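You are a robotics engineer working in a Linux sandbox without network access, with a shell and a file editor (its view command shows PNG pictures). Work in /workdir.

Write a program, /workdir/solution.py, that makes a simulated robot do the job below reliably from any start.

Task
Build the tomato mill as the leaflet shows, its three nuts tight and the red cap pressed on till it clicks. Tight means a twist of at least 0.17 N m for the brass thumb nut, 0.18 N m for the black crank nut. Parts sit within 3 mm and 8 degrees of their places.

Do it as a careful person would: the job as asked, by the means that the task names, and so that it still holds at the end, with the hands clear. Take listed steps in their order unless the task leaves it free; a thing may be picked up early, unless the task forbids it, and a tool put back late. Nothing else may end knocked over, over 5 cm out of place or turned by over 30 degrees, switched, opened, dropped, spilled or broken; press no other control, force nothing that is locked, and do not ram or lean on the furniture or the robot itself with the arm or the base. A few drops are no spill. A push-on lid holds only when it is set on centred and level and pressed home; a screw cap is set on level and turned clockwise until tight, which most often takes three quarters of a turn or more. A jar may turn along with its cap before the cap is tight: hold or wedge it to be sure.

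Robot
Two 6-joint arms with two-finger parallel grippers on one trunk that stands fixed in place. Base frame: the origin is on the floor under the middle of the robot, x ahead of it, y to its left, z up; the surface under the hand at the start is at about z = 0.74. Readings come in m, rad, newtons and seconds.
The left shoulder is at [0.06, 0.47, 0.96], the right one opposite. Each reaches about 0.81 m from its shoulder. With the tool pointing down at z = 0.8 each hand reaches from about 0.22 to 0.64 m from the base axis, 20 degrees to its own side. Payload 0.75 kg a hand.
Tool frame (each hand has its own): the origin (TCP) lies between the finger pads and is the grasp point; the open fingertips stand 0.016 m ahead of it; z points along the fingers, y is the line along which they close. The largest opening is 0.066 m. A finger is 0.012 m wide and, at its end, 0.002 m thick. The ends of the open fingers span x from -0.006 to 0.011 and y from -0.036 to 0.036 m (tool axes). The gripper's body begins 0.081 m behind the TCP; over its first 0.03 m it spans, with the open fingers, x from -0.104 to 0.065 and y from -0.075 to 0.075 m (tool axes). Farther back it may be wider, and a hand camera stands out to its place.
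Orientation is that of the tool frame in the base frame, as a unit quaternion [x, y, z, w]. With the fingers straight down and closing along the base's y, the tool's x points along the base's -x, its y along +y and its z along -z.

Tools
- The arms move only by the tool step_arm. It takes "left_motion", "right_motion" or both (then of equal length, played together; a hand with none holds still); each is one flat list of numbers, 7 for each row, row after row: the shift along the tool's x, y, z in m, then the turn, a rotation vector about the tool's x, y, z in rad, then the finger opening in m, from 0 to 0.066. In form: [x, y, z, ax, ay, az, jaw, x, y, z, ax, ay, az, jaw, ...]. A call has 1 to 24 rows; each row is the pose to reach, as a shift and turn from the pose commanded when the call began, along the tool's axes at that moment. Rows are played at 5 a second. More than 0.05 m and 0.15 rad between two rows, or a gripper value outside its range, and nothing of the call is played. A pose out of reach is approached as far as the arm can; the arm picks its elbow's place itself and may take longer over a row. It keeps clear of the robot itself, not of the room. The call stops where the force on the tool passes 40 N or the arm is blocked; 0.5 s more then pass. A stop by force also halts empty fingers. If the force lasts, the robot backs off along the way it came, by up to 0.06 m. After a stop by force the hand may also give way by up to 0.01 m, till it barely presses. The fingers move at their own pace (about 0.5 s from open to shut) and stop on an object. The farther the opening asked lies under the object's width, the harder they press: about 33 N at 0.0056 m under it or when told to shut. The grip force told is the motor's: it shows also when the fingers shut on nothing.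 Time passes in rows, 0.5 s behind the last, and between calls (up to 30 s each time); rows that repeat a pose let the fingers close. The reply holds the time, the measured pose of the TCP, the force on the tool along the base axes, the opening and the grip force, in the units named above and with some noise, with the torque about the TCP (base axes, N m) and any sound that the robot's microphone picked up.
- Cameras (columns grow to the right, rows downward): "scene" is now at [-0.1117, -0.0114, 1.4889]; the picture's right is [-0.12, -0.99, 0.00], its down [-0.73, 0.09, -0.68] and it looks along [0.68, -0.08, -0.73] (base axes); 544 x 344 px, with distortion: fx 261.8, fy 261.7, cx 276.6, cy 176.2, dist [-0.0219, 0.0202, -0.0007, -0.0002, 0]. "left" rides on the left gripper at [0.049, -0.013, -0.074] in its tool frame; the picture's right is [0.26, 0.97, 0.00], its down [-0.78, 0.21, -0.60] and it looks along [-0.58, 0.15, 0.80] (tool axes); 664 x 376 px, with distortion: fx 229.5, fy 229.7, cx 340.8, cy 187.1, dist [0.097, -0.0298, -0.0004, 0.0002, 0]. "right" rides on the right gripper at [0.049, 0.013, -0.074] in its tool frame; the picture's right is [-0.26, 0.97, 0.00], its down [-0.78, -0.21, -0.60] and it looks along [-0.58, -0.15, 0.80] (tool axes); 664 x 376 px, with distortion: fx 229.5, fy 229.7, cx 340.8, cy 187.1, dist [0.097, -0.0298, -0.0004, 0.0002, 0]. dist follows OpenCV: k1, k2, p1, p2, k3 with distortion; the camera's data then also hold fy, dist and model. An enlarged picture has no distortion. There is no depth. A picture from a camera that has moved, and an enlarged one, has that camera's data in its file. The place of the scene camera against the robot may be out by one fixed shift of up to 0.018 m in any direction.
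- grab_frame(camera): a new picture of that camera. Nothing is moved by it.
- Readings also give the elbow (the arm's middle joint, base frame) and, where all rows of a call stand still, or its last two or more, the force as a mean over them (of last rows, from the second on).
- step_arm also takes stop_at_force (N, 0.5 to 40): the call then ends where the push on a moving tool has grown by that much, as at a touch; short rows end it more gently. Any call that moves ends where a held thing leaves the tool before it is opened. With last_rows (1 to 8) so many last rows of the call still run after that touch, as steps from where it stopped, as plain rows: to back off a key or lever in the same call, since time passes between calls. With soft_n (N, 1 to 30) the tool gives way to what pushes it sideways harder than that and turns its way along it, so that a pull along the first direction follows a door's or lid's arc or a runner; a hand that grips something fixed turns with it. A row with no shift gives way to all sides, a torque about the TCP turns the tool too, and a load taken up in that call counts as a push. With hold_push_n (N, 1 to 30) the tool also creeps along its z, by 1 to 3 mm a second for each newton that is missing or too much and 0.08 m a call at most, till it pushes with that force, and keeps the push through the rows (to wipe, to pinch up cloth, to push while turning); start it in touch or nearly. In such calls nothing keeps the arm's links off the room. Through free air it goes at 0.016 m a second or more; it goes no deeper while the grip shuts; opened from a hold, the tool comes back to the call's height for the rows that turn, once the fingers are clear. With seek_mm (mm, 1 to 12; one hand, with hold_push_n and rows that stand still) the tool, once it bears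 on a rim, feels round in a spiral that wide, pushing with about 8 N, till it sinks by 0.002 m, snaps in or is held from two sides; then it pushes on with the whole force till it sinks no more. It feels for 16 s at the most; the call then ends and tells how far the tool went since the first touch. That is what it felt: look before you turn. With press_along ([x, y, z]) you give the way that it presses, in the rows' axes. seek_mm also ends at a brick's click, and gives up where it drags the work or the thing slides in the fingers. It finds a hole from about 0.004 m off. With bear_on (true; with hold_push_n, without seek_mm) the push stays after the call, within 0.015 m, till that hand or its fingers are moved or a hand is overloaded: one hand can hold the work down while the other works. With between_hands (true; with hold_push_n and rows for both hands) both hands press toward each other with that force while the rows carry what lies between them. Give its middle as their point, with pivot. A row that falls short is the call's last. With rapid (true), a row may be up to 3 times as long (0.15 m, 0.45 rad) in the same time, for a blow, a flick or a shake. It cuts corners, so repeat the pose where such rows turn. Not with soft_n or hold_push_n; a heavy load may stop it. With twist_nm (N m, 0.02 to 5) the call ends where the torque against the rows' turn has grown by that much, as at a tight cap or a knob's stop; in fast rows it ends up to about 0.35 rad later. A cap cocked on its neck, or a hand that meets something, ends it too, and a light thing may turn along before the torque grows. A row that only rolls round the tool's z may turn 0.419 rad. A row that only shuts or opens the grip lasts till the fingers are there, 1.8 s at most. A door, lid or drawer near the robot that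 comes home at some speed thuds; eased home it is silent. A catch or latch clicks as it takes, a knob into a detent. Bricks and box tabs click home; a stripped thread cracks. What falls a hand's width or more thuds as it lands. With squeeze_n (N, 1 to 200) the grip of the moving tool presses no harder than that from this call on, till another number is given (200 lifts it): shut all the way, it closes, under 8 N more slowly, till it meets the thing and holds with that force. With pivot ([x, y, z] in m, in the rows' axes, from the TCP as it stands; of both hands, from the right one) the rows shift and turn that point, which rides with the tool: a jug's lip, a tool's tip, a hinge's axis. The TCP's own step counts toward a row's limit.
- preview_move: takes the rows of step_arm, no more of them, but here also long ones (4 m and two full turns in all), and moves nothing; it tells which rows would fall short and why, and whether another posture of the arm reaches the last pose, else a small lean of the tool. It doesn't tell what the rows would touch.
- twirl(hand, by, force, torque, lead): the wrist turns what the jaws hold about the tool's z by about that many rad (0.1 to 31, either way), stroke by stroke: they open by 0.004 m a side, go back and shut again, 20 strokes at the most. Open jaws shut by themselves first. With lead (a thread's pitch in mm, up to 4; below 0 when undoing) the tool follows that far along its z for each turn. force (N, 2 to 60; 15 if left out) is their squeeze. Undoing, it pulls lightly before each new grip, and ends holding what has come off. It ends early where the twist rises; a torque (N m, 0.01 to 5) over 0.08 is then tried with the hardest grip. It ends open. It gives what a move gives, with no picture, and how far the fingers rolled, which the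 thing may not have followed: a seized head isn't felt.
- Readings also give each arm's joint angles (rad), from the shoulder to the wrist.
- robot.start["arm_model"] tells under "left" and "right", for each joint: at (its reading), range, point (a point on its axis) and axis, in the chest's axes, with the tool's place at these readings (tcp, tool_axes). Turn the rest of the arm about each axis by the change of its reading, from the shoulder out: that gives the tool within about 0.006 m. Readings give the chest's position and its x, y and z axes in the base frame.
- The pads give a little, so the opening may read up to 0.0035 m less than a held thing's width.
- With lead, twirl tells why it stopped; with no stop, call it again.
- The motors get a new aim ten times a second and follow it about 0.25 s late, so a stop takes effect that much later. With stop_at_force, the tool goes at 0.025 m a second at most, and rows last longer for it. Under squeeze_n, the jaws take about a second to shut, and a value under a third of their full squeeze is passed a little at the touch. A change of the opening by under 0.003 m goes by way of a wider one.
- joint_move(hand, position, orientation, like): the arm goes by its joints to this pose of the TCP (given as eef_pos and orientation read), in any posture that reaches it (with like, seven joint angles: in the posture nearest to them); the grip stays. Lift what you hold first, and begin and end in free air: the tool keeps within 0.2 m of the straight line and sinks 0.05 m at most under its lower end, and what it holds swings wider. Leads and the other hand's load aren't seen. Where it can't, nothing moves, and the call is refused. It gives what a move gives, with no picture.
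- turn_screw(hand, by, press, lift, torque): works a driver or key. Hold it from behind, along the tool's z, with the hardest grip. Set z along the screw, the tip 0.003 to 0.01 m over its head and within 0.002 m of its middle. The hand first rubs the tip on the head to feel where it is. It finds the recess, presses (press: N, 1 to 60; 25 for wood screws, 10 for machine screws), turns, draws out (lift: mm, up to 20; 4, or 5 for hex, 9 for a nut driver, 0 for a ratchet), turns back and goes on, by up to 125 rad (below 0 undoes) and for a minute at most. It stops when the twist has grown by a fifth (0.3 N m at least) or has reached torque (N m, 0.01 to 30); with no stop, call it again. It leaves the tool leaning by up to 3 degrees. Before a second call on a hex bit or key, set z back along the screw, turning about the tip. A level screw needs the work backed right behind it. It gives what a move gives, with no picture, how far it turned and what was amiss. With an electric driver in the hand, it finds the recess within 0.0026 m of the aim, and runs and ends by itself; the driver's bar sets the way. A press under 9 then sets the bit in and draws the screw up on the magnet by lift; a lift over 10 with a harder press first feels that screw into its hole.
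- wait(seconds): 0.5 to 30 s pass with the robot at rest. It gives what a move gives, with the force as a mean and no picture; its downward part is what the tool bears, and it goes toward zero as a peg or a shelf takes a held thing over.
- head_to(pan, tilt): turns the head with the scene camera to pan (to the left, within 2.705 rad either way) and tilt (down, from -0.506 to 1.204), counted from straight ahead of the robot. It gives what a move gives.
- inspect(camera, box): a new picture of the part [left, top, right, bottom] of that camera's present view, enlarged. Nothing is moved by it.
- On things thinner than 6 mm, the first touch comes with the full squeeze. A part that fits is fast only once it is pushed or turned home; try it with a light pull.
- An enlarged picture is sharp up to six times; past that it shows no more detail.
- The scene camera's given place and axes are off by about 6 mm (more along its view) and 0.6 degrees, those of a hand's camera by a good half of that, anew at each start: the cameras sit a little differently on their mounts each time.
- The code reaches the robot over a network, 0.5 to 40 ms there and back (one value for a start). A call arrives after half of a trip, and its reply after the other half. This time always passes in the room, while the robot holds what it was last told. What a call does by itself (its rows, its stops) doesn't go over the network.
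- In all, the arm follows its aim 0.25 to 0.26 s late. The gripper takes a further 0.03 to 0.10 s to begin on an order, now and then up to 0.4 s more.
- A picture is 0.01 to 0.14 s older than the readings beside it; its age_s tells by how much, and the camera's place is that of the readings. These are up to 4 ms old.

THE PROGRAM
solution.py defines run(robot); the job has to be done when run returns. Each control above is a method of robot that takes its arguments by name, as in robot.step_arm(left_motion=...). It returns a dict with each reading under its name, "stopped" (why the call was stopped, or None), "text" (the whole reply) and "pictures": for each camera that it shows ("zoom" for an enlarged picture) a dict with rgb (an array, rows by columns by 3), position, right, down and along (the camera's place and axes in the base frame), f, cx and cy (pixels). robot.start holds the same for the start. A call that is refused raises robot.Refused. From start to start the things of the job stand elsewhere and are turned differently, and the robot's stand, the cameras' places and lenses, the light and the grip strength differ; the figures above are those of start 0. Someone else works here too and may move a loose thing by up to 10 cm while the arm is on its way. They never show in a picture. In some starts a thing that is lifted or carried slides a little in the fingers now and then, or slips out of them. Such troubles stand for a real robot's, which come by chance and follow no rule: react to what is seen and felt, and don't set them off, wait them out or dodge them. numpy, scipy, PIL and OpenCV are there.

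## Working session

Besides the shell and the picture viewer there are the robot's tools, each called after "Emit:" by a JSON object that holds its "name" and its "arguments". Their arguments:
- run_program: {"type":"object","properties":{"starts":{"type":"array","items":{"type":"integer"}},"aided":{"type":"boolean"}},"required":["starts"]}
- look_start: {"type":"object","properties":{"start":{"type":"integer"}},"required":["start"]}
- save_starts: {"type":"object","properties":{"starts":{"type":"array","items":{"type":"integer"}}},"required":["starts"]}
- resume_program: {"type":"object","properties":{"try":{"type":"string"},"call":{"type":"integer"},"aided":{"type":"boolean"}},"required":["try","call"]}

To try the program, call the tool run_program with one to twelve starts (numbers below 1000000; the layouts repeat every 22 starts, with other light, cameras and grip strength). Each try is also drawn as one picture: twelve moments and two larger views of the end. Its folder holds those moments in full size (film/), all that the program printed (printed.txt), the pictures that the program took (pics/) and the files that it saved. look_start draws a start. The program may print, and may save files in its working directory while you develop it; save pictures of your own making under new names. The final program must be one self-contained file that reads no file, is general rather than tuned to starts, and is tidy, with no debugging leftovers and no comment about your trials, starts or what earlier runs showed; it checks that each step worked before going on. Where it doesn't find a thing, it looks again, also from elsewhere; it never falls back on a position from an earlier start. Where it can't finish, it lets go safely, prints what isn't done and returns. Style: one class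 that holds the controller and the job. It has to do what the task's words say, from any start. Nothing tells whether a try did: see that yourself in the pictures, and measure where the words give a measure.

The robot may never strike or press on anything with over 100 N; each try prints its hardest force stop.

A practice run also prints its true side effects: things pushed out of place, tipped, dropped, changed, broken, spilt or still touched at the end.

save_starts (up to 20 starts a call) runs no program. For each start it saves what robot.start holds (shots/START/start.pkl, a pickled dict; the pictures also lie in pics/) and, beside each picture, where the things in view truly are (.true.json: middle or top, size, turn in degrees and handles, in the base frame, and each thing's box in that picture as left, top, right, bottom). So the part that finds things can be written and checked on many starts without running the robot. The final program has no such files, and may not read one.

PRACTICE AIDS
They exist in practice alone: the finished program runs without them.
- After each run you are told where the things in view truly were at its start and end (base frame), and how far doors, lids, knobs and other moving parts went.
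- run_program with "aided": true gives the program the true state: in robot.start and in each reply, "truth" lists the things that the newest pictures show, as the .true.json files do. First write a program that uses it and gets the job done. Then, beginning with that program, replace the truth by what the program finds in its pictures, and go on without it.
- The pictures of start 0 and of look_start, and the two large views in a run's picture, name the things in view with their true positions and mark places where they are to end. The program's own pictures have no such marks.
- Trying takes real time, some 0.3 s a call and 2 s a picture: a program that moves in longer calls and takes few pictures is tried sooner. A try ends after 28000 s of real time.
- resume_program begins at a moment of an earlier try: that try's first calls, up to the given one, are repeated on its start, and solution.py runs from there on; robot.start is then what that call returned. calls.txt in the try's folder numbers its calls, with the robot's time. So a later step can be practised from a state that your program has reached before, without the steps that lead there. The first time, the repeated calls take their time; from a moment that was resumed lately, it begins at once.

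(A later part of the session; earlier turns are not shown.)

View /tmp/m93.png

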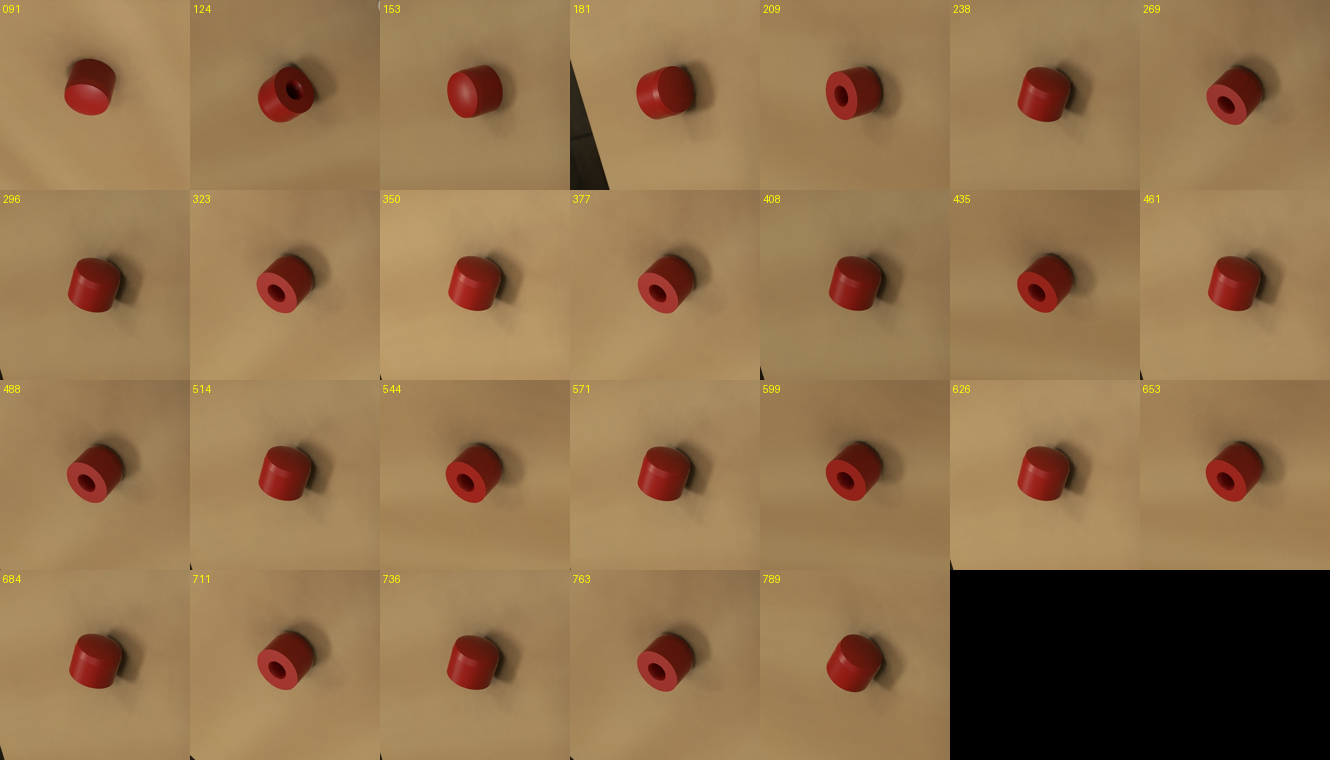

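```bash
cd /workdir; ls; wc -l src/*.py; cat src/f_find.py
```

```text
__pycache__
build.sh
dev
lg
mont.py
pics
runs
shots
solution.py
src
start0
v
   199 src/a_geometry.py
   180 src/b_shapes.py
   166 src/c_vision.py
   155 src/d_grasps.py
   123 src/e_tables.py
   134 src/f_find.py
   197 src/g_class.py
   282 src/h_look.py
   353 src/i_plan.py
   188 src/j_move.py
   330 src/k_hands.py
   286 src/m_job.py
  2593 total
# ---------------------------------------------------------------- finding things on the table

Find = namedtuple('Find', 'pose score fit picture')


def ground(picture, stride=1):
    """The point of the table's plane behind each pixel."""
    v, u = np.indices(picture.size[::-1])[:, ::stride, ::stride]
    return on_plane(picture, np.dstack([u, v]), TABLE)


def over_table(P):
    return np.all((P[..., :2] > TABLE_AREA[0]) & (P[..., :2] < TABLE_AREA[1]), axis=-1)


def covered(picture, bodies):
    """The pixels in and right beside the bodies."""
    P = ground(picture, 3)
    mask = np.zeros(P.shape[:2], bool)
    for shape, T in bodies:
        mask |= hidden(shape, apply(inv(T), P.reshape(-1, 3) - MM * Z), apply(inv(T), picture.eye[:3, 3]),
                       -MM).reshape(mask.shape)
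    mask = cv2.dilate(mask.astype(np.uint8), np.ones((3, 3), np.uint8))
    return cv2.resize(mask, None, fx=3, fy=3, interpolation=cv2.INTER_NEAREST)[:picture.size[1], :picture.size[0]] > 0


def sort_colours(picture):
    """Gives a picture a mask for each colour, and one of the table's pixels that nothing known explains."""
    picture.unexplained = over_table(ground(picture)) & ~covered(picture, picture.screens)
    log = np.log(cv2.GaussianBlur(picture.rgb.astype(np.float32), (0, 0), 1.0) + 8)
    log -= np.median(log[picture.unexplained], axis=0) if picture.unexplained.any() else 0
    tints = (log[..., 0] - log[..., 1], log[..., 2] - log[..., 1], log[..., 1])
    picture.colours = {name: np.all([(low < tint) & (tint < high) for tint, (low, high) in zip(tints, ranges)], axis=0)
                       for name, ranges in COLOURS.items()}


def patches(pictures, kind):
    """Places where a part's colour gathers, the strongest first."""
    found = []
    for picture in pictures:
        scale = picture.f / project(picture, on_plane(picture, picture.size / 2, TABLE))[1]
        mask = (picture.colours[kind.colour] & picture.unexplained).astype(np.float32)
        width = max(1.5, 0.22 * kind.radius * scale)
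        density, around = (cv2.GaussianBlur(cv2.pyrDown(mask), (0, 0), k * width) for k in (1, 2.5))
        density -= around * (2.0 if kind.radius < 0.02 else 0.0)
        for v, u in np.argwhere((density > 0.025) & (density >= cv2.dilate(density, np.ones((5, 5), np.uint8)))):
            uv = 2.0 * np.array([u, v])
            room = min(*uv, *(picture.size - uv)) / (kind.radius * scale + 10)
            found.append((density[v, u] * min(room, 1), picture, on_plane(picture, uv, TABLE + 0.015)))
    return sorted(found, key=lambda patch: -patch[0])


def sweep(picture, name, point, rest, count):
    """The likeliest poses near a point for a kind of part that lies on the table in the given way."""
    kind, found = KINDS[name], []
    period, centre = kind.turn if abs(rest[2, 2]) > 0.99 else 2 * np.pi, middle_of(name, rest)
    reach = int((0.6 * kind.radius + 0.5 * min(kind.height, 0.05) + 0.006) * picture.f / project(picture, point)[1])
    middle = np.r_[point[:2], TABLE + centre[2] * 2 / 3]
    for yaw in np.arange(0, period, 0.07 if kind.radius > 0.1 else 0.2) if period else [0.0]:
        T = shift([*point[:2], TABLE]) @ spin(yaw) @ shift(-centre * [1, 1, 0]) @ rest
        for score, by in slide(picture, [(SHAPES[name], T)], min(reach, 120), picture.screens, 1):
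            found.append((score, shift(on_plane(picture, project(picture, middle)[0] + by, middle[2]) - middle) @ T))
    poses = []
    for _, T in sorted(found, key=lambda pair: -pair[0]):
        if all(norm(twist(T, other) * [30, 30, 0, 0, 0, 2]) > 1 for other in poses):
            poses.append(T)
    return poses[:count]


def refine(picture, name, T):
    """A part's pose on the table near T, how well the picture agrees with it, and the last fit."""
    shape = SHAPES[name]
    turns = np.arange(-16, 17) * 0.035 if KINDS[name].turn or abs(T[2, 2]) < 0.99 else [0.0]
    for prior in spread(8, 8, 0.3, 0.3, 0.3, 6), spread(3, 3, 1.5, 1, 1, 3):
        T = max((nudged(T, np.r_[0, 0, 0, 0, 0, a], middle_of(name, T)) for a in turns),
                key=lambda turned: agreement(picture, [(shape, turned)], picture.screens))
        found = match(picture, [(shape, T)], T[:3, 3], prior, picture.screens, 1)
        T = nudged(T, found.move)
    shown, whole = outline(picture, [(shape, T)], picture.screens), outline(picture, [(shape, T)], margin=-1000)
    score = agreement(picture, [(shape, T)], picture.screens) * min(1.0, 1.3 * len(shown[0]) / max(len(whole[0]), 1))
    return Find(T, score, found, picture)


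def recognise(picture, name, guess):
    """The find of a part in a close picture, near a pose but whichever way it lies; None if it is not there."""
    poses = [T for rest in rests(name) for T in sweep(picture, name, middle_of(name, guess), rest, 2)] + [guess]
    poses += [nudged(T, np.r_[0, 0, 0, 0, 0, np.pi], middle_of(name, T)) for T in poses if abs(T[2, 2]) < 0.1]
    finds = [find for find in (refine(picture, name, T) for T in poses)
             if find.score > LEAST_SCORE and find.fit.share > LEAST_SHARE]
    return max(finds, key=lambda find: find.fit.count * (find.fit.share + find.score - 0.8), default=None)


def spot(pictures, name, ways):
    """The best find of a kind of part in colour-sorted pictures, lying in one of the given ways."""
    tried, best = [], Find(None, 0.0, None, None)
    for _, picture, point in patches(pictures, KINDS[name]):
        if len(tried) == 10 or best.score > 0.5:
            break
        if all(norm(point - other) > 0.4 * KINDS[name].radius + 0.004 for other in tried):
            tried.append(point)
            finds = [refine(picture, name, T) for rest in ways for T in sweep(picture, name, point, rest, 2)]
            best = max([best] + finds, key=lambda find: find.score)
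    return best


def table_top(picture):
    """The lines that bound the table: the hull of the large patches of its wood."""
    P = ground(picture)
    wood = picture.colours['wood'] & (P[..., 0] > 0.15) & (P[..., 0] < 0.75) & (np.abs(P[..., 1]) < 1)
    labels = cv2.connectedComponents(cv2.morphologyEx(wood.astype(np.uint8), cv2.MORPH_OPEN, np.ones((3, 3))))[1]
    areas = np.bincount(labels.ravel(), labels.ravel() > 0)
    return ConvexHull(P[areas[labels] > 0.1 * areas.max()][:, :2]).equations


def leaflet_block(picture):
    """The standing leaflet as an obstacle: a slab behind the lower edge of the white patch at the back."""
    P = ground(picture)
    white = picture.colours['white'] & (P[..., 0] > 0.62) & (P[..., 0] < 1.1) & (np.abs(P[..., 1]) < 0.75)
    white = cv2.morphologyEx(white.astype(np.uint8), cv2.MORPH_CLOSE, np.ones((5, 5), np.uint8))
    count, labels, stats, _ = cv2.connectedComponentsWithStats(cv2.morphologyEx(white, cv2.MORPH_OPEN, np.ones((7, 7))))
    # If no sheet shows, the arms keep out of the whole back of the table.
    ends = np.array([[0.71, -0.7], [0.71, 0.7]])
    if count > 1:
        sheet = labels == 1 + stats[1:, cv2.CC_STAT_AREA].argmax()
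        hull = cv2.convexHull(P[sheet][:, :2].astype(np.float32))[:, 0]
        hull = cv2.approxPolyDP(hull, 0.012, True)[:, 0]
        sides = [np.array(side) for side in zip(hull, np.roll(hull, 1, axis=0)) if abs(side[0][1] - side[1][1]) > 0.2]
        ends = min(sides, key=lambda side: side[:, 0].mean(), default=ends)
    along = unit(ends[1] - ends[0])
    ends = ends + np.outer([-0.02, 0.02], along)
    corners = np.vstack([ends - [0.005, 0], ends + [0.1, 0]]) / MM
    return block(np.vstack([at_height(corners, TABLE / MM), at_height(corners + [50, 0], TABLE / MM + 280)]))
```

```bash
cd /workdir; cat src/m_job.py
```

```text
    # ------------------------------------------------------------ the job

    def move_aside(self, part, site):
        """Moves a part to a better place on the table, if there is a way to."""
        _, plan, spot = self.choose_spot(part, site)
        if plan:
            part.visited.append(part.pose[:3, 3])
            self.pick(part, plan.hand, plan.grasp)
            self.put_down(plan.hand, spot, plan.grasp.opening)
        return plan is not None

    def drag_stand(self, site):
        """Pulls the stand some way toward a site by one of its posts."""
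        stand = self.parts['stand']
        hand, grasp, by = self.choose_drag(site)
        self.park(OTHER[hand])
        self.take_hold(stand, hand, grasp)
        post = apply(stand.pose @ grasp.pose, PADS)
        moved = self.haul(hand, by)
        self.set_jaw(hand, grasp.opening)
        # The far post stays about where it was.
        lever_arm = 2 * (post - stand.pose[:3, 3])
        turn = wrap(heading(lever_arm + moved) - heading(lever_arm))
        last = stand.pose
        self.lay(stand, nudged(last, np.r_[moved, 0, 0, turn], post), 8)
        self.follow_stand(last)
        self.withdraw(hand)
        if not self.observe(self.snap(hand), stand):
            raise Astray(stand, 'is not where it was pulled to')

    def handy(self, part, site):
        """Whether a part can be mounted with ease from where it lies."""
        plan = self.mounting(part, part.pose, site)
        return plan is not None and plan.cost < 8

    def share_out(self, site):
        """Settles who turns the black nut; the crank will point to the other hand. Gives the site so turned."""
        stand, (one, two) = self.parts['stand'], (part for part in self.parts.values() if part.kind == 'brass')
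        self.worker = min(SIDE, key=lambda hand: max(norm((site[:3, 3] - shoulder(hand))[:2]), 0.54)
                          + 0.001 * norm(self.parts['black nut'].pose[:3, 3] - shoulder(hand)))
        if site[1, 0] * SIDE[self.worker] < 0:
            site, stand.pose = site @ spin(np.pi), stand.pose @ spin(np.pi)
        # Each stud gets the brass nut that lies nearer to its side.
        if (one.pose - two.pose)[1, 3] * site[1, 0] < 0:
            one.pose, two.pose, one.slot, two.slot = two.pose, one.pose, two.slot, one.slot
        return site

    def make_room(self, site):
        """Moves aside what lies in the stand's way to a site, or could not be mounted from where it lies."""
        loose = self.loose()
        for _ in range(3):
            loose = [part for part in loose if self.in_the_way(part, site) or not self.handy(part, site)]
            for part in sorted(loose, key=lambda part: not self.in_the_way(part, site)):
                if len(part.visited) < 3:
                    self.move_aside(part, site)

    def lay_out(self):
        """Brings the stand within the arms' reach, and each part to where it can be mounted from."""
        stand = self.parts['stand']
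        site = self.share_out(self.choose_site())
        for drags in range(10):
            off = max(norm((stand.pose - site) @ [s * STUD * MM, 0, 0, 1]) for s in (1, -1))
            if workability(stand.pose) > 0.002 and off < 0.02 + 0.01 * drags:
                self.make_room(self.share_out(stand.pose))
                stand.mounted = True
                return
            if not drags or any(self.in_the_way(part, site) for part in self.loose()):
                self.make_room(site)
            self.drag_stand(site)
        raise Trouble('the stand does not come within reach')

    def fetch(self, part):
        """Takes a part in a grasp that it can be mounted with, by way of the table if need be."""
        site = self.parts['stand'].pose
        for moves in range(5):
            plan = self.mounting(part, part.pose, site)
            if plan and (plan.cost < 10 or moves):
                self.pick(part, plan.hand, plan.grasp)
                return plan
            beside = [other for other in self.loose()
                      if norm(self.middle(other) - self.middle(part)) < KINDS[other.kind].radius + 0.17]
            beside.sort(key=lambda other: norm(self.middle(other) - self.middle(part)))
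            if not any(self.move_aside(other, site) for other in beside):
                break
        raise Trouble('there is no way to bring the %s to the mill' % part.name)

    def fit_nut(self, part):
        """Screws on a nut, or goes on with that; against the black one the other hand holds the crank by its pin."""
        crank = self.parts['crank']
        if not part.mounted:
            part.fitter = self.fetch(part).hand
        hand, other = part.fitter, OTHER[part.fitter]
        place = self.seat(part)[:3, 3] + NUT_GRASP * Z
        q = self.reachable(hand, pointing(hand, place))
        hold, rolls = self.choose_hold(hand, q) if part.kind == 'black' else (None, ROLLS[[0, -1]])
        first = pointing(hand, place, roll=SIDE[hand] * (rolls[0] + 0.15))
        if part.mounted:
            self.park(other)
            self.set_jaw(hand, NUT_OPENING)
            self.travel(hand, backed(first))
            self.observe_mill(self.snap(hand))
            self.glide(hand, self.over_nut(hand, part), 0.005)
        else:
            self.insert(hand, self.approach(hand, spin(heading((inv(self.seat(part)) @ first @ part.in_hand)[:3, 0]))))
        if hold:
            self.take_hold(crank, other, hold)
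        steady = self.tool(other)
        if not part.mounted:
            self.start_nut(hand, rolls)
        self.screw(part, hand, rolls)
        if hold:
            self.settle(other, steady, 4, free=False)
            self.set_jaw(other, hold.opening)
            self.withdraw(other)
            self.move_group([crank], np.zeros(6), spread(0.3, 0.3, 0.5, 1, 1.5, 2))
        self.withdraw(hand)

    def mount(self, part):
        """Puts a part into its place and makes sure that it is there."""
        if not self.parts['stand'].mounted:
            self.lay_out()
        if part.kind in ('brass', 'black'):
            self.fit_nut(part)
        else:
            plan = self.fetch(part)
            goal, self.sound = self.approach(plan.hand, plan.turn), ''
            self.insert(plan.hand, goal)
            if part.kind == 'rotor':
                self.centre_rotor(plan.hand, goal)
            elif part.kind == 'cap':
                self.press(plan.hand)
            self.release(plan.hand, plan.grasp.opening)
            self.withdraw(plan.hand)
        if not self.sits(part):
            raise Trouble('the %s does not sit in its place' % part.name)
        self.undone.remove(part.name)

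    def crank_angle(self):
        """How far the crank is turned from lying along the bridge."""
        return wrap(heading(self.parts['crank'].pose[:3, 0]) - heading(self.parts['stand'].pose[:3, 0]), np.pi)

    def turn_crank(self, by):
        """Turns the crank a little by its grip."""
        grip, hub = self.parts['grip'], self.parts['crank'].pose[:3, 3]
        goal = nudged(grip.pose, np.r_[0, 0, 0, 0, 0, by], hub)
        plan = self.transfer(grip, grip.pose, goal @ spins(0), grasps('grip'), self.obstacles(grip))
        if plan is None:
            raise Trouble('no hand can turn the crank')
        hand = plan.hand
        self.take_hold(grip, hand, plan.grasp)
        start, pin, hub = self.tool(hand), self.middle(grip), self.parts['crank'].pose[:3, 3]
        goal = shift((rot_z(np.clip(-self.crank_angle(), -0.4, 0.4)) - np.eye(3)) @ (pin - hub)) @ start
        self.glide(hand, goal, 0.003, False)
        self.settle(hand, goal, 4, free=False)
        turned = wrap(heading(apply(self.tool(hand) @ inv(start), pin) - hub) - heading(pin - hub))
        self.relax(hand)
        self.set_jaw(hand, plan.grasp.opening)
        self.move_group(self.built(*CRANKED), np.r_[0, 0, 0, 0, 0, turned], CRANK_TURN / 10)
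        self.withdraw(hand)
        self.observe_mill(self.snap(hand))

    def align_crank(self):
        """Sees to it that the crank lies along the bridge."""
        for tries in range(5):
            for hand in SIDE:
                self.park(hand)
            self.observe_mill(self.head_view())
            if abs(self.crank_angle()) < 0.05 + 0.01 * tries:
                return self.undone.remove('last turn of the crank')
            self.turn_crank(np.clip(-self.crank_angle(), -0.4, 0.4))
        raise Trouble('the crank does not come to lie along the bridge')

    def stand_up(self, part):
        """Stands a fallen part up again, a quarter turn at a time."""
        for _ in range(5):
            plan, goal = self.choose_turn(part)
            self.pick(part, plan.hand, plan.grasp)
            self.put_down(plan.hand, goal, plan.grasp.opening)
            if not self.examine(part):
                raise Trouble('the %s has rolled away' % part.name)
            if part.pose[2, 2] > 0.9:
                return
        raise Trouble('the %s does not stay upright' % part.name)

    def slide_out(self, part):
        """Slides the bridge, under shut fingertips, away from the robot's deck, beside which no hand could take it."""
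        by = (0.265 - part.pose[0, 3]) * X
        cost, hand, way = self.choose_slide(part, by)
        if cost < np.inf:
            self.park(OTHER[hand])
            self.take_hold(part, hand, way)
            bearing = shift(-0.011 * Z) @ part.pose @ way.pose
            self.glide(hand, bearing, 0.003, False)
            path = [self.reachable(hand, shift(t * by) @ bearing) for t in np.linspace(0.1, 1, 10)]
            self.run_through(hand, path, False)
            self.relax(hand)
            self.lay(part, shift(0.7 * by) @ part.pose, 10)
            self.withdraw(hand)
            self.renew_aim(hand)
            if not self.examine(part):
                raise Trouble('the %s is not where it was slid to' % part.name)

    def back_off(self, hand):
        """Brings a hand into free air; what it still carries goes back onto the table."""
        arm = self.arms[hand]
        part = arm.held
        if np.abs(arm.q - PARKED).max() < 0.1:
            return
        self.relax(hand)
        if part and arm.opening > 0.001:
            if norm((part.pose - self.seat(part))[:2, 3]) < 0.02 and self.parts[SEATS[part.name].support].mounted:
                rise = SEATS[part.name].clear * MM - self.height(part)
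                self.glide(hand, shift(max(rise, 0) * Z) @ self.tool(hand), 0.005)
            self.park(OTHER[hand])
            self.put_down(hand, self.choose_rest(hand), arm.opening + 0.012)
        else:
            if part:
                part.hand, part.pose, arm.held = None, None, None
            self.set_jaw(hand, arm.opening + 0.015 * (arm.jaw == 0))
            if self.clearance(hand, [arm.q], arm.opening, self.obstacles())[0] < 0.03:
                self.withdraw(hand)

    def get_clear(self):
        """Backs both hands off after a trouble, and looks at the mill again."""
        for hand in sorted(SIDE, key=lambda hand: bool(self.arms[hand].held)):
            self.back_off(hand)
        if self.parts['stand'].mounted:
            self.observe_mill(self.head_view())

    def put_in_order(self, astray):
        """Looks for what is lost, stands up what has fallen over, and gets the bridge away from the deck."""
        for part in self.parts.values():
            if part.pose is None or part is astray:
                self.regain(part)
        for part in self.loose():
            if part.pose[2, 2] < 0.9:
                self.stand_up(part)
            elif part.kind == 'bridge' and part.pose[0, 3] < 0.255:
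                plan = self.transfer(part, part.pose, part.pose @ spins(0), grasps(part.kind), self.obstacles(part))
                if plan is None or plan.cost > 9:
                    self.slide_out(part)

    def persist(self, step, *args):
        """Does a step; after a trouble the hands get clear, things are put in order, and the step begins anew."""
        astray, times, complaints = None, 0, []
        for attempt in range(10):
            try:
                if attempt:
                    self.get_clear()
                # What is missed on the mill gets a second look before the table is searched for it.
                self.put_in_order(astray if astray and (times > 1 or not astray.mounted) else None)
                return step(*args)
            except Trouble as trouble:
                print('Trouble:', trouble)
                last, part = trouble, getattr(trouble, 'part', None)
                astray, times = part, times + 1 if part is astray else 1
                complaints.append(str(trouble))
                if complaints.count(str(trouble)) > (1 if isinstance(trouble, Hopeless) else 4):
                    break
        raise last

    def build(self):
        """The whole job, in the leaflet's order."""
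        self.survey()
        self.persist(self.lay_out)
        for name in SEATS:
            self.persist(self.mount, self.parts[name])
        self.persist(self.align_crank)

    def leave(self):
        """Gets both hands empty and clear of the work."""
        for hand in sorted(SIDE, key=lambda hand: bool(self.arms[hand].held)):
            with suppress(Trouble):
                self.back_off(hand)
                self.park(hand)


def run(robot):
    """Builds the mill, gets the hands clear, and tells what is not done."""
    builder = MillBuilder(robot)
    try:
        builder.build()
    except (Trouble, robot.Refused) as trouble:
        print('Giving up:', trouble)
    builder.leave()
    print('Not done: ' + ', '.join(builder.undone) if builder.undone else 'The mill is built.')
```

```bash
cd /workdir; cat src/c_vision.py; sed -n 1,180p src/b_shapes.py
```

```text
# ---------------------------------------------------------------- pictures
# A body is a pair of a shape and its pose. Screens are bodies that only hide others.

def make_picture(rgb, f, centre, eye):
    """An undistorted picture; eye is the camera's pose in the frame that bodies are given in."""
    log = np.log(cv2.GaussianBlur(rgb.astype(np.float32), (0, 0), 0.8) + 14)
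    grey = log.mean(axis=2, keepdims=True)
    return SimpleNamespace(rgb=rgb, f=f, centre=np.array(centre), eye=eye, size=np.array(rgb.shape[1::-1]),
                           image=grey + 2.0 * cv2.GaussianBlur(log - grey, (0, 0), 0.7), half=None, field=None)


def halved(picture):
    """The picture at half its size."""
    if picture.half is None:
        picture.half = make_picture(cv2.pyrDown(picture.rgb), picture.f / 2, picture.centre / 2, None)
    picture.half.eye = picture.eye
    return picture.half


def project(picture, P):
    """The pixels and depths of the points P."""
    C = apply(inv(picture.eye), P)
    return picture.centre + picture.f * C[..., :2] / np.maximum(C[..., 2:], 1e-4), C[..., 2]


def on_plane(picture, uv, z):
    """Where the rays through the pixels uv meet the level plane at height z."""
    ray = ((np.asarray(uv) - picture.centre) / picture.f) @ picture.eye[:3, :2].T + picture.eye[:3, 2]
    return picture.eye[:3, 3] + ray * (z - picture.eye[2, 3]) / np.minimum(ray[..., 2:], -1e-3)


def outline(picture, bodies, screens=(), pixels=5.0, margin=3):
    """The bodies' visible edge points: in space, in the picture, and their normals there."""
    eye, found = picture.eye[:3, 3], []
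    for shape, T in bodies:
        local = apply(inv(T), eye)
        depth = max(0.05, min(norm(P[0] - local) for P, _ in shape.curves))
        P, tangent = edges(shape, local, pixels * depth / picture.f)
        found.append((apply(T, P), tangent @ T[:3, :3].T))
    P, tangent = (np.vstack(x) for x in zip(*found))
    uv, depth = project(picture, P)
    along = (project(picture, P + 1e-4 * tangent)[0] - uv) * depth[:, None] / (1e-4 * picture.f)
    keep = (depth > 0.02) & np.all((uv > margin) & (uv < picture.size - 1 - margin), axis=1) & (norm(along) > 0.25)
    for group, slack in ((bodies, 0.2 * MM), (screens, -1.0 * MM)):
        for shape, T in group:
            if keep.any():
                keep[keep] = ~hidden(shape, apply(inv(T), P[keep]), apply(inv(T), eye), slack)
    return P[keep], uv[keep], unit(along[keep])[:, ::-1] * [1, -1]


def steps_across(picture, uv, normal, reach=7):
    """Strength and sub-pixel offset of the picture's edges along each normal."""
    s = np.arange(-reach - 2, reach + 3)
    line, side = uv[:, None] + s[:, None] * normal[:, None], (normal[:, ::-1] * [1, -1])[:, None]
    profile = sum(cv2.remap(picture.image, (line + k * side).astype(np.float32), None, cv2.INTER_LINEAR,
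                            borderMode=cv2.BORDER_REPLICATE) for k in (-1.5, 0, 1.5)) / 3
    slope = norm(profile[:, 2:] - profile[:, :-2])
    a, b, c = slope[:, :-2], slope[:, 1:-1], slope[:, 2:]
    peak, strength = (b > a) & (b >= c), np.maximum(b - 0.035, 0)
    offset = s[2:-2] + np.where(peak, 0.5 * (a - c) / np.minimum(a - 2 * b + c, -1e-9), 0)
    return np.where(peak, strength / (strength + 0.1), 0), offset


Fit = namedtuple('Fit', 'move information share count')


def fit(pictures, bodies, pivot, prior, screens=(), reaches=(6, 4, 3, 2), start=np.zeros(6)):
    """Moves the bodies as one, about the pivot, till their edges meet those of the pictures.

    prior is the covariance of the move. share tells how many of the count edge points were met."""
    move, stiffness = np.array(start, float), np.linalg.inv(prior)
    for reach in reaches:
        moved, terms = [(shape, nudged(T, move, pivot)) for shape, T in bodies], []
        scale = 2 ** max(0, int(np.ceil(np.log2(reach / 6))))
        for picture in pictures:
            for _ in range(scale.bit_length() - 1):
                picture = halved(picture)
            P, uv, normal = outline(picture, moved, screens)
            if len(P) >= 4:
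                C = apply(inv(picture.eye), P)
                slope = np.c_[normal, -(normal * C[:, :2]).sum(1) / C[:, 2]] * (picture.f / C[:, 2:])
                slope = slope @ picture.eye[:3, :3].T
                terms.append((np.c_[slope, np.cross(P - pivot - move[:3], slope)], *steps_across(picture, uv, normal)))
        if not terms:
            if scale > 1:
                continue
            return Fit(np.zeros(6), np.zeros((6, 6)), 0.0, 0)
        J, strength, offset = (np.vstack(x) for x in zip(*terms))
        step, each = np.zeros(6), np.arange(len(J))
        for width in reach / scale * np.array([1.0, 0.8, 0.6, 0.5, 0.5]):
            miss = offset - (J @ step)[:, None]
            score = strength * np.exp(-0.5 * (miss / width) ** 2)
            best = each, score.argmax(axis=1)
            weight = score[best] / (1 + (miss[best] / width) ** 2)
            information = J.T @ (J * weight[:, None])
            step = np.linalg.solve(information + stiffness, J.T @ (weight * offset[best]) - stiffness @ move)
        move = np.r_[move[:3] + step[:3], rotvec(rot(step[3:]) @ rot(move[3:]))]
    met = (np.abs(miss[best]) < np.maximum(1.2, 0.27 * MM * norm(J[:, :3]))) & (strength[best] > 0.2)
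    return Fit(move, information, float(met.mean()), len(J))


def directions(picture):
    """The picture's edge directions as doubled angles, saturating with contrast."""
    if picture.field is None:
        gx, gy = (cv2.Sobel(picture.image, cv2.CV_32F, i, 1 - i, scale=0.25) for i in (1, 0))
        xx, yy, xy = (gx * gx).sum(2), (gy * gy).sum(2), (gx * gy).sum(2)
        picture.field = cv2.GaussianBlur(np.dstack([xx - yy, 2 * xy]) / (xx + yy + 0.15 ** 2)[..., None], (0, 0), 1.0)
    return picture.field


def doubled(normal):
    return np.c_[normal[:, 0] ** 2 - normal[:, 1] ** 2, 2 * normal[:, 0] * normal[:, 1]]


def agreement(picture, bodies, screens=(), fewest=8):
    """How well the picture's edges run along the bodies' outline, from -1 to 1."""
    _, uv, normal = outline(picture, bodies, screens, pixels=2.5)
    u, v = np.round(uv).astype(int).T
    return float((directions(picture)[v, u] * doubled(normal)).sum() / max(len(uv), fewest))


def slide(picture, bodies, reach, screens=(), count=3):
    """The best scores and shifts, in pixels and within reach, of the bodies' outline over the picture."""
    uv, scale = outline(picture, bodies, margin=-reach)[1], 1
    while len(uv) and np.ptp(uv, axis=0).max() / scale > 130 and scale < 4:
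        picture, scale = halved(picture), 2 * scale
    reach = int(reach / scale) + 1
    _, uv, normal = outline(picture, bodies, screens, pixels=2.5, margin=-reach // 2)
    if len(uv) < 4:
        return []
    cell, pad = np.round(uv).astype(int), 2 * reach + 2
    low = cell.min(axis=0)
    template = np.zeros((*(np.ptp(cell, axis=0) + 1)[::-1], 2), np.float32)
    np.add.at(template, (cell[:, 1] - low[1], cell[:, 0] - low[0]), doubled(normal) / len(uv))
    u, v = low + pad - reach
    window = np.pad(directions(picture), ((pad, pad), (pad, pad), (0, 0)))[
        v:v + template.shape[0] + 2 * reach, u:u + template.shape[1] + 2 * reach]
    score = cv2.matchTemplate(window, template, cv2.TM_CCORR)
    v, u = np.nonzero(score >= cv2.dilate(score, np.ones((5, 5), np.uint8)))
    return [(score[v[i], u[i]], (np.array([u[i], v[i]]) - reach) * scale) for i in np.argsort(-score[v, u])[:count]]


def surprise(found, prior):
    """How unlikely a fit's move is under its prior."""
    return found.move @ np.linalg.solve(prior, found.move)


def merit(found, prior):
    return found.share - 0.003 * surprise(found, prior)


def match(picture, bodies, pivot, prior, screens=(), count=3):
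    """Like fit, but first searches the picture as far as the prior allows."""
    uv, depth = project(picture, pivot)
    gain = np.c_[np.eye(2), -(uv - picture.centre) / picture.f] @ picture.eye[:3, :3].T * picture.f / max(depth, 0.02)
    blur = gain @ prior[:3, :3] @ gain.T + np.eye(2)
    reach = min(3.0 * np.sqrt(np.linalg.eigvalsh(blur)[1]), 150)
    starts = [np.zeros(2)] + [by for _, by in slide(picture, bodies, int(reach), screens, count)] * bool(reach > 5)
    size = max(norm(apply(T, P) - pivot).max() for shape, T in bodies for P, _ in shape.curves)
    swing = 2.5 * np.sqrt(np.trace(prior[3:, 3:])) * size * picture.f / max(depth, 0.02)
    reaches = [(5, 4, 3, 2, 2)] + [(r, r / 2, r / 2, 6, 4, 3, 2, 2) for r in (12, 24, 48) if r < 1.5 * swing]
    fits = [fit([picture], bodies, pivot, prior, screens, steps, prior[:, :3] @ gain.T @ np.linalg.solve(blur, by))
            for by in starts for steps in reaches]
    return max(fits, key=lambda found: merit(found, prior))


# ---------------------------------------------------------------- shapes (built in mm, kept in m)

STUD, PIN = 93.7, 58.1  # how far the stand's studs and the crank's pin lie from the mill's axis

# Curves and flanks are what shows in a picture; cones, blocks and balls are what hides and what can be hit.
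Shape = namedtuple('Shape', 'curves flanks cones blocks balls', defaults=([], [], [], [], []))


def join(*pieces):
    return Shape(*(sum(field, []) for field in zip(*pieces)))


def curve(points, closed=False):
    P = np.array(points, float) * MM
    if closed:
        P = np.vstack([P, P[:1]])
    return Shape(curves=[(P, np.r_[0, np.cumsum(norm(np.diff(P, axis=0)))])])


def circle(r, z, x=0.0):
    a = np.linspace(0, 2 * np.pi, 96, endpoint=False)
    return curve(np.c_[x + r * np.cos(a), r * np.sin(a), np.full(96, z)], True)


def lathe(profile, x=0.0, rims=(), flanks=()):
    """A body of revolution; rims: corners that show as circles; flanks: stretches with an outline."""
    cones = [np.array([x, *a, *b]) * MM for a, b in zip(profile, profile[1:])]
    return join(Shape(cones=cones, flanks=[cones[i] for i in flanks]), *(circle(*profile[i], x) for i in rims))


def block(corners):
    """The convex body with these corners."""
    planes = ConvexHull(np.array(corners, float) * MM).equations
    return Shape(blocks=[np.unique(planes.round(7), axis=0)])


def at_height(outline, z):
    return np.c_[outline, np.full(len(outline), z)]


def prism(outline, z0, z1, foot=False, uprights=False):
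    """An outline drawn up from z0 to z1; its top edge shows, and on demand its foot and upright edges."""
    low, top = at_height(outline, z0), at_height(outline, z1)
    return join(block(np.vstack([low, top])), curve(top, True), *[curve(low, True)] * foot,
                *[curve(ends) for ends in zip(low, top)] * uprights)


def oblong(x0, x1, half):
    return np.array([(x1, half), (x0, half), (x0, -half), (x1, -half)], float)


def rounded(x0, x1, half, r):
    return np.array([corner + r * np.array([np.cos(a), np.sin(a)])
                     for i, corner in enumerate(oblong(x0 + r, x1 - r, half - r))
                     for a in np.linspace(0, np.pi / 2, 7) + i * np.pi / 2])


def post(x):
    return lathe([(7.4, 13), (7.4, 135.2), (3, 135.2), (3, 157), (2, 158), (0, 158)], x, (1, 4), (0, 2))


def tab(s):
    corners = np.array([(74, 11.9), (105.7, 11.9), (105.7, -11.9), (74, -11.9)]) * [s, 1]
    return join(block(np.vstack([at_height(corners, 63.3), at_height(corners, 65.8)])),
                curve(at_height(corners, 65.8)), circle(3.65, 65.8, STUD * s))


def blade(a):
    low = np.array([(12, 0, 0), (44.1, 0, 0)]) @ rot_z(a).T
    top = at_height(oblong(12, 44.3, 0.9), 20.3) @ rot_z(a + 0.368).T
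    return join(block(np.vstack([low, top])), curve(top[[1, 0, 3, 2]]), curve([low[1], (top[0] + top[3]) / 2]))


def nut(r, top, height):
    return lathe([(0, 1.2), (3.1, 1.2), (4.4, 0), (8, 0), (8, 3), (r, 4.1), (r, height - 1), (top, height),
                  (3.05, height), (0, height)], rims=(1, 2, 3, 4, 5, 7, 8), flanks=(3, 5))


def finger(s, opening):
    tip = np.array([(-1, 0.2, 16), (8.6, 0.2, 16), (8.6, 1.85, 16), (-1, 1.85, 16)])
    run = np.array([(-22.5, 6, -44), (20.8, 6, -44), (20.8, 27.8, -44), (-22.5, 27.8, -44)]) - tip
    bulge = np.array([(x, y, z) for x, z in ((21, -48), (28, -57), (30, -62), (29, -69), (20, -73)) for y in (0, 30)])
    body, bulge, edge = ((P + [0, opening / 2 / MM, 0]) * [1, s, 1] for P in (
        np.vstack([tip, tip + 1.4 * run]), bulge, np.vstack([tip[0] + 0.9 * run[0], tip[:3], tip[2] + 0.7 * run[2]])))
    return join(block(body), block(bulge), curve(edge))


def fingers(opening):
    return join(finger(1, opening), finger(-1, opening))


TABS = join(tab(1), tab(-1))
FUNNEL = lathe([(41.6, 0), (41.6, 2.9), (48.1, 2.9), (48.1, 10), (70.1, 65.8), (73.7, 65.8), (50.6, 10), (50.6, 0),
                (41.6, 0)], rims=(1, 2, 4, 5), flanks=(5,))
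SHAPES = {
    'stand': join(prism(rounded(-114.3, 114.3, 59.3, 24.9), 0, 13), post(STUD), post(-STUD),
                  lathe([(43.3, 13), (41.2, 17.5), (37.6, 13)], rims=(0, 1, 2))),
    'bowl': lathe([(0, 3.7), (32, 3.7), (48, 22), (57.4, 51.4), (61, 51.8), (52, 22), (33, 0)], rims=(1, 3, 4)),
    'hopper': join(TABS, FUNNEL),
    'sieve': lathe([(46.9, 0), (46.9, 2.3), (8, 2.3), (8, 20), (3.6, 20), (0, 20)], rims=(1, 2, 3, 4), flanks=(2,)),
    'rotor': join(lathe([(0, 19), (12.6, 19), (12.6, 24), (5.4, 24), (5.4, 71.9), (0, 71.9)], 0, (2, 4), (1, 3)),
                  prism(oblong(-3.4, 3.4, 3.4), 71.9, 79.8, uprights=True),
                  lathe([(3, 79.8), (3, 91), (2, 92), (0, 92)], rims=(2,), flanks=(0,)),
                  *(blade(k * np.pi / 2) for k in range(4))),
    'bridge': join(prism(oblong(-105.7, 105.7, 11.9), 0, 9.2, foot=True, uprights=True),
                   circle(5.9, 9.5), circle(3.4, 9.5, STUD), circle(3.4, 9.5, -STUD)),
    'crank': join(prism(rounded(-11.5, 67.8, 10, 7.6), 0, 8.8, foot=True),
                  curve(at_height(oblong(-3.8, 3.8, 3.8), 8.8), True),
                  lathe([(4.43, 8.8), (4.43, 45.6), (3.1, 45.6), (3.1, 53.9), (2.1, 54.9), (0, 54.9)],
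                        PIN, (0, 1, 4), (0, 2))),
    'grip': lathe([(0, 0), (9.95, 0), (12.4, 9), (12.7, 18), (12.4, 27), (9.95, 36), (5.85, 36), (0, 36)],
                  rims=(1, 5, 6), flanks=(1, 2, 3, 4)),
    'brass': nut(12.6, 11.7, 13),
    'black': nut(14.0, 13.35, 14),
    'cap': lathe([(0, 0), (3.7, 0), (8.67, 0), (8.67, 12.85), (8, 14), (0, 14)], rims=(1, 2, 3), flanks=(2,)),
}


def edges(shape, eye, spacing):
    """Points and tangents of a shape's edges and outlines, for an eye in the shape's frame."""
    curves = list(shape.curves)
    for x, r0, z0, r1, z1 in shape.flanks:
        cosine = (r0 + (r1 - r0) * (eye[2] - z0) / (z1 - z0)) / (np.hypot(eye[0] - x, eye[1]) + 1e-9)
        if abs(cosine) < 0.97:
            for a in np.arctan2(eye[1], eye[0] - x) + np.arccos(cosine) * np.array([1, -1]):
                ends = np.array([[x + r * np.cos(a), r * np.sin(a), z] for r, z in ((r0, z0), (r1, z1))])
                curves.append((ends, np.array([0, np.hypot(r1 - r0, z1 - z0)])))
    points, tangents = [], []
    for P, run in curves:
        count = max(int(run[-1] / spacing), 12 if len(P) > 40 else 1)
        at = (np.arange(count) + 0.5) * run[-1] / count
        i = np.searchsorted(run, at) - 1
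        tangents.append(unit(P[i + 1] - P[i]))
        points.append(P[i] + tangents[-1] * (at - run[i])[:, None])
    return np.vstack(points), np.vstack(tangents)


def hidden(shape, P, eye, slack):
    """Which of the points P the shape hides from the eye; a slack below 0 swells its blocks."""
    D = eye - P
    near = 0.8 * MM / norm(D)
    found = np.zeros(len(P), bool)
    with np.errstate(divide='ignore', invalid='ignore'):
        for x, r0, z0, r1, z1 in shape.cones:
            px, py = P[:, 0] - x, P[:, 1]
            if z0 == z1:
                t = (z0 - P[:, 2]) / D[:, 2]
                r = np.hypot(px + t * D[:, 0], py + t * D[:, 1])
                found |= (t > near) & (t < 1) & (r > min(r0, r1)) & (r < max(r0, r1))
                continue
            slope = (r1 - r0) / (z1 - z0)
            r, dr = r0 - 0.05 * MM + slope * (P[:, 2] - z0), slope * D[:, 2]
            a = D[:, 0] ** 2 + D[:, 1] ** 2 - dr ** 2
            b = px * D[:, 0] + py * D[:, 1] - r * dr
            root = np.sqrt(b * b - a * (px * px + py * py - r * r))
            for t in ((-b - root) / a, (-b + root) / a):
                z = P[:, 2] + t * D[:, 2]
                found |= (t > near) & (t < 1) & (z > min(z0, z1)) & (z < max(z0, z1))
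        for planes in shape.blocks:
            rate = D @ planes[:, :3].T
            t = -(P @ planes[:, :3].T + planes[:, 3] + slack) / rate
            enter, leave = np.where(rate < 0, t, 0).max(axis=1), np.where(rate >= 0, t, 1).min(axis=1)
            found |= np.maximum(enter, 0) < np.minimum(leave, 1)
    for balls in shape.balls:
        found |= np.any(gap_to_line(balls[:, None, :3], P, eye) < balls[:, 3:], axis=0)
    return found


def distance(shape, P):
    """How far the points P, in the shape's frame, lie from its surface."""
    least = np.full(len(P), np.inf)
    for x, r0, z0, r1, z1 in shape.cones:
        r, z, dr, dz = np.hypot(P[:, 0] - x, P[:, 1]) - r0, P[:, 2] - z0, r1 - r0, z1 - z0
        t = np.clip((r * dr + z * dz) / (dr * dr + dz * dz), 0, 1)
        least = np.minimum(least, np.hypot(r - t * dr, z - t * dz))
    for planes in shape.blocks:
        least = np.minimum(least, (P @ planes[:, :3].T + planes[:, 3]).max(axis=1))
    return least
```

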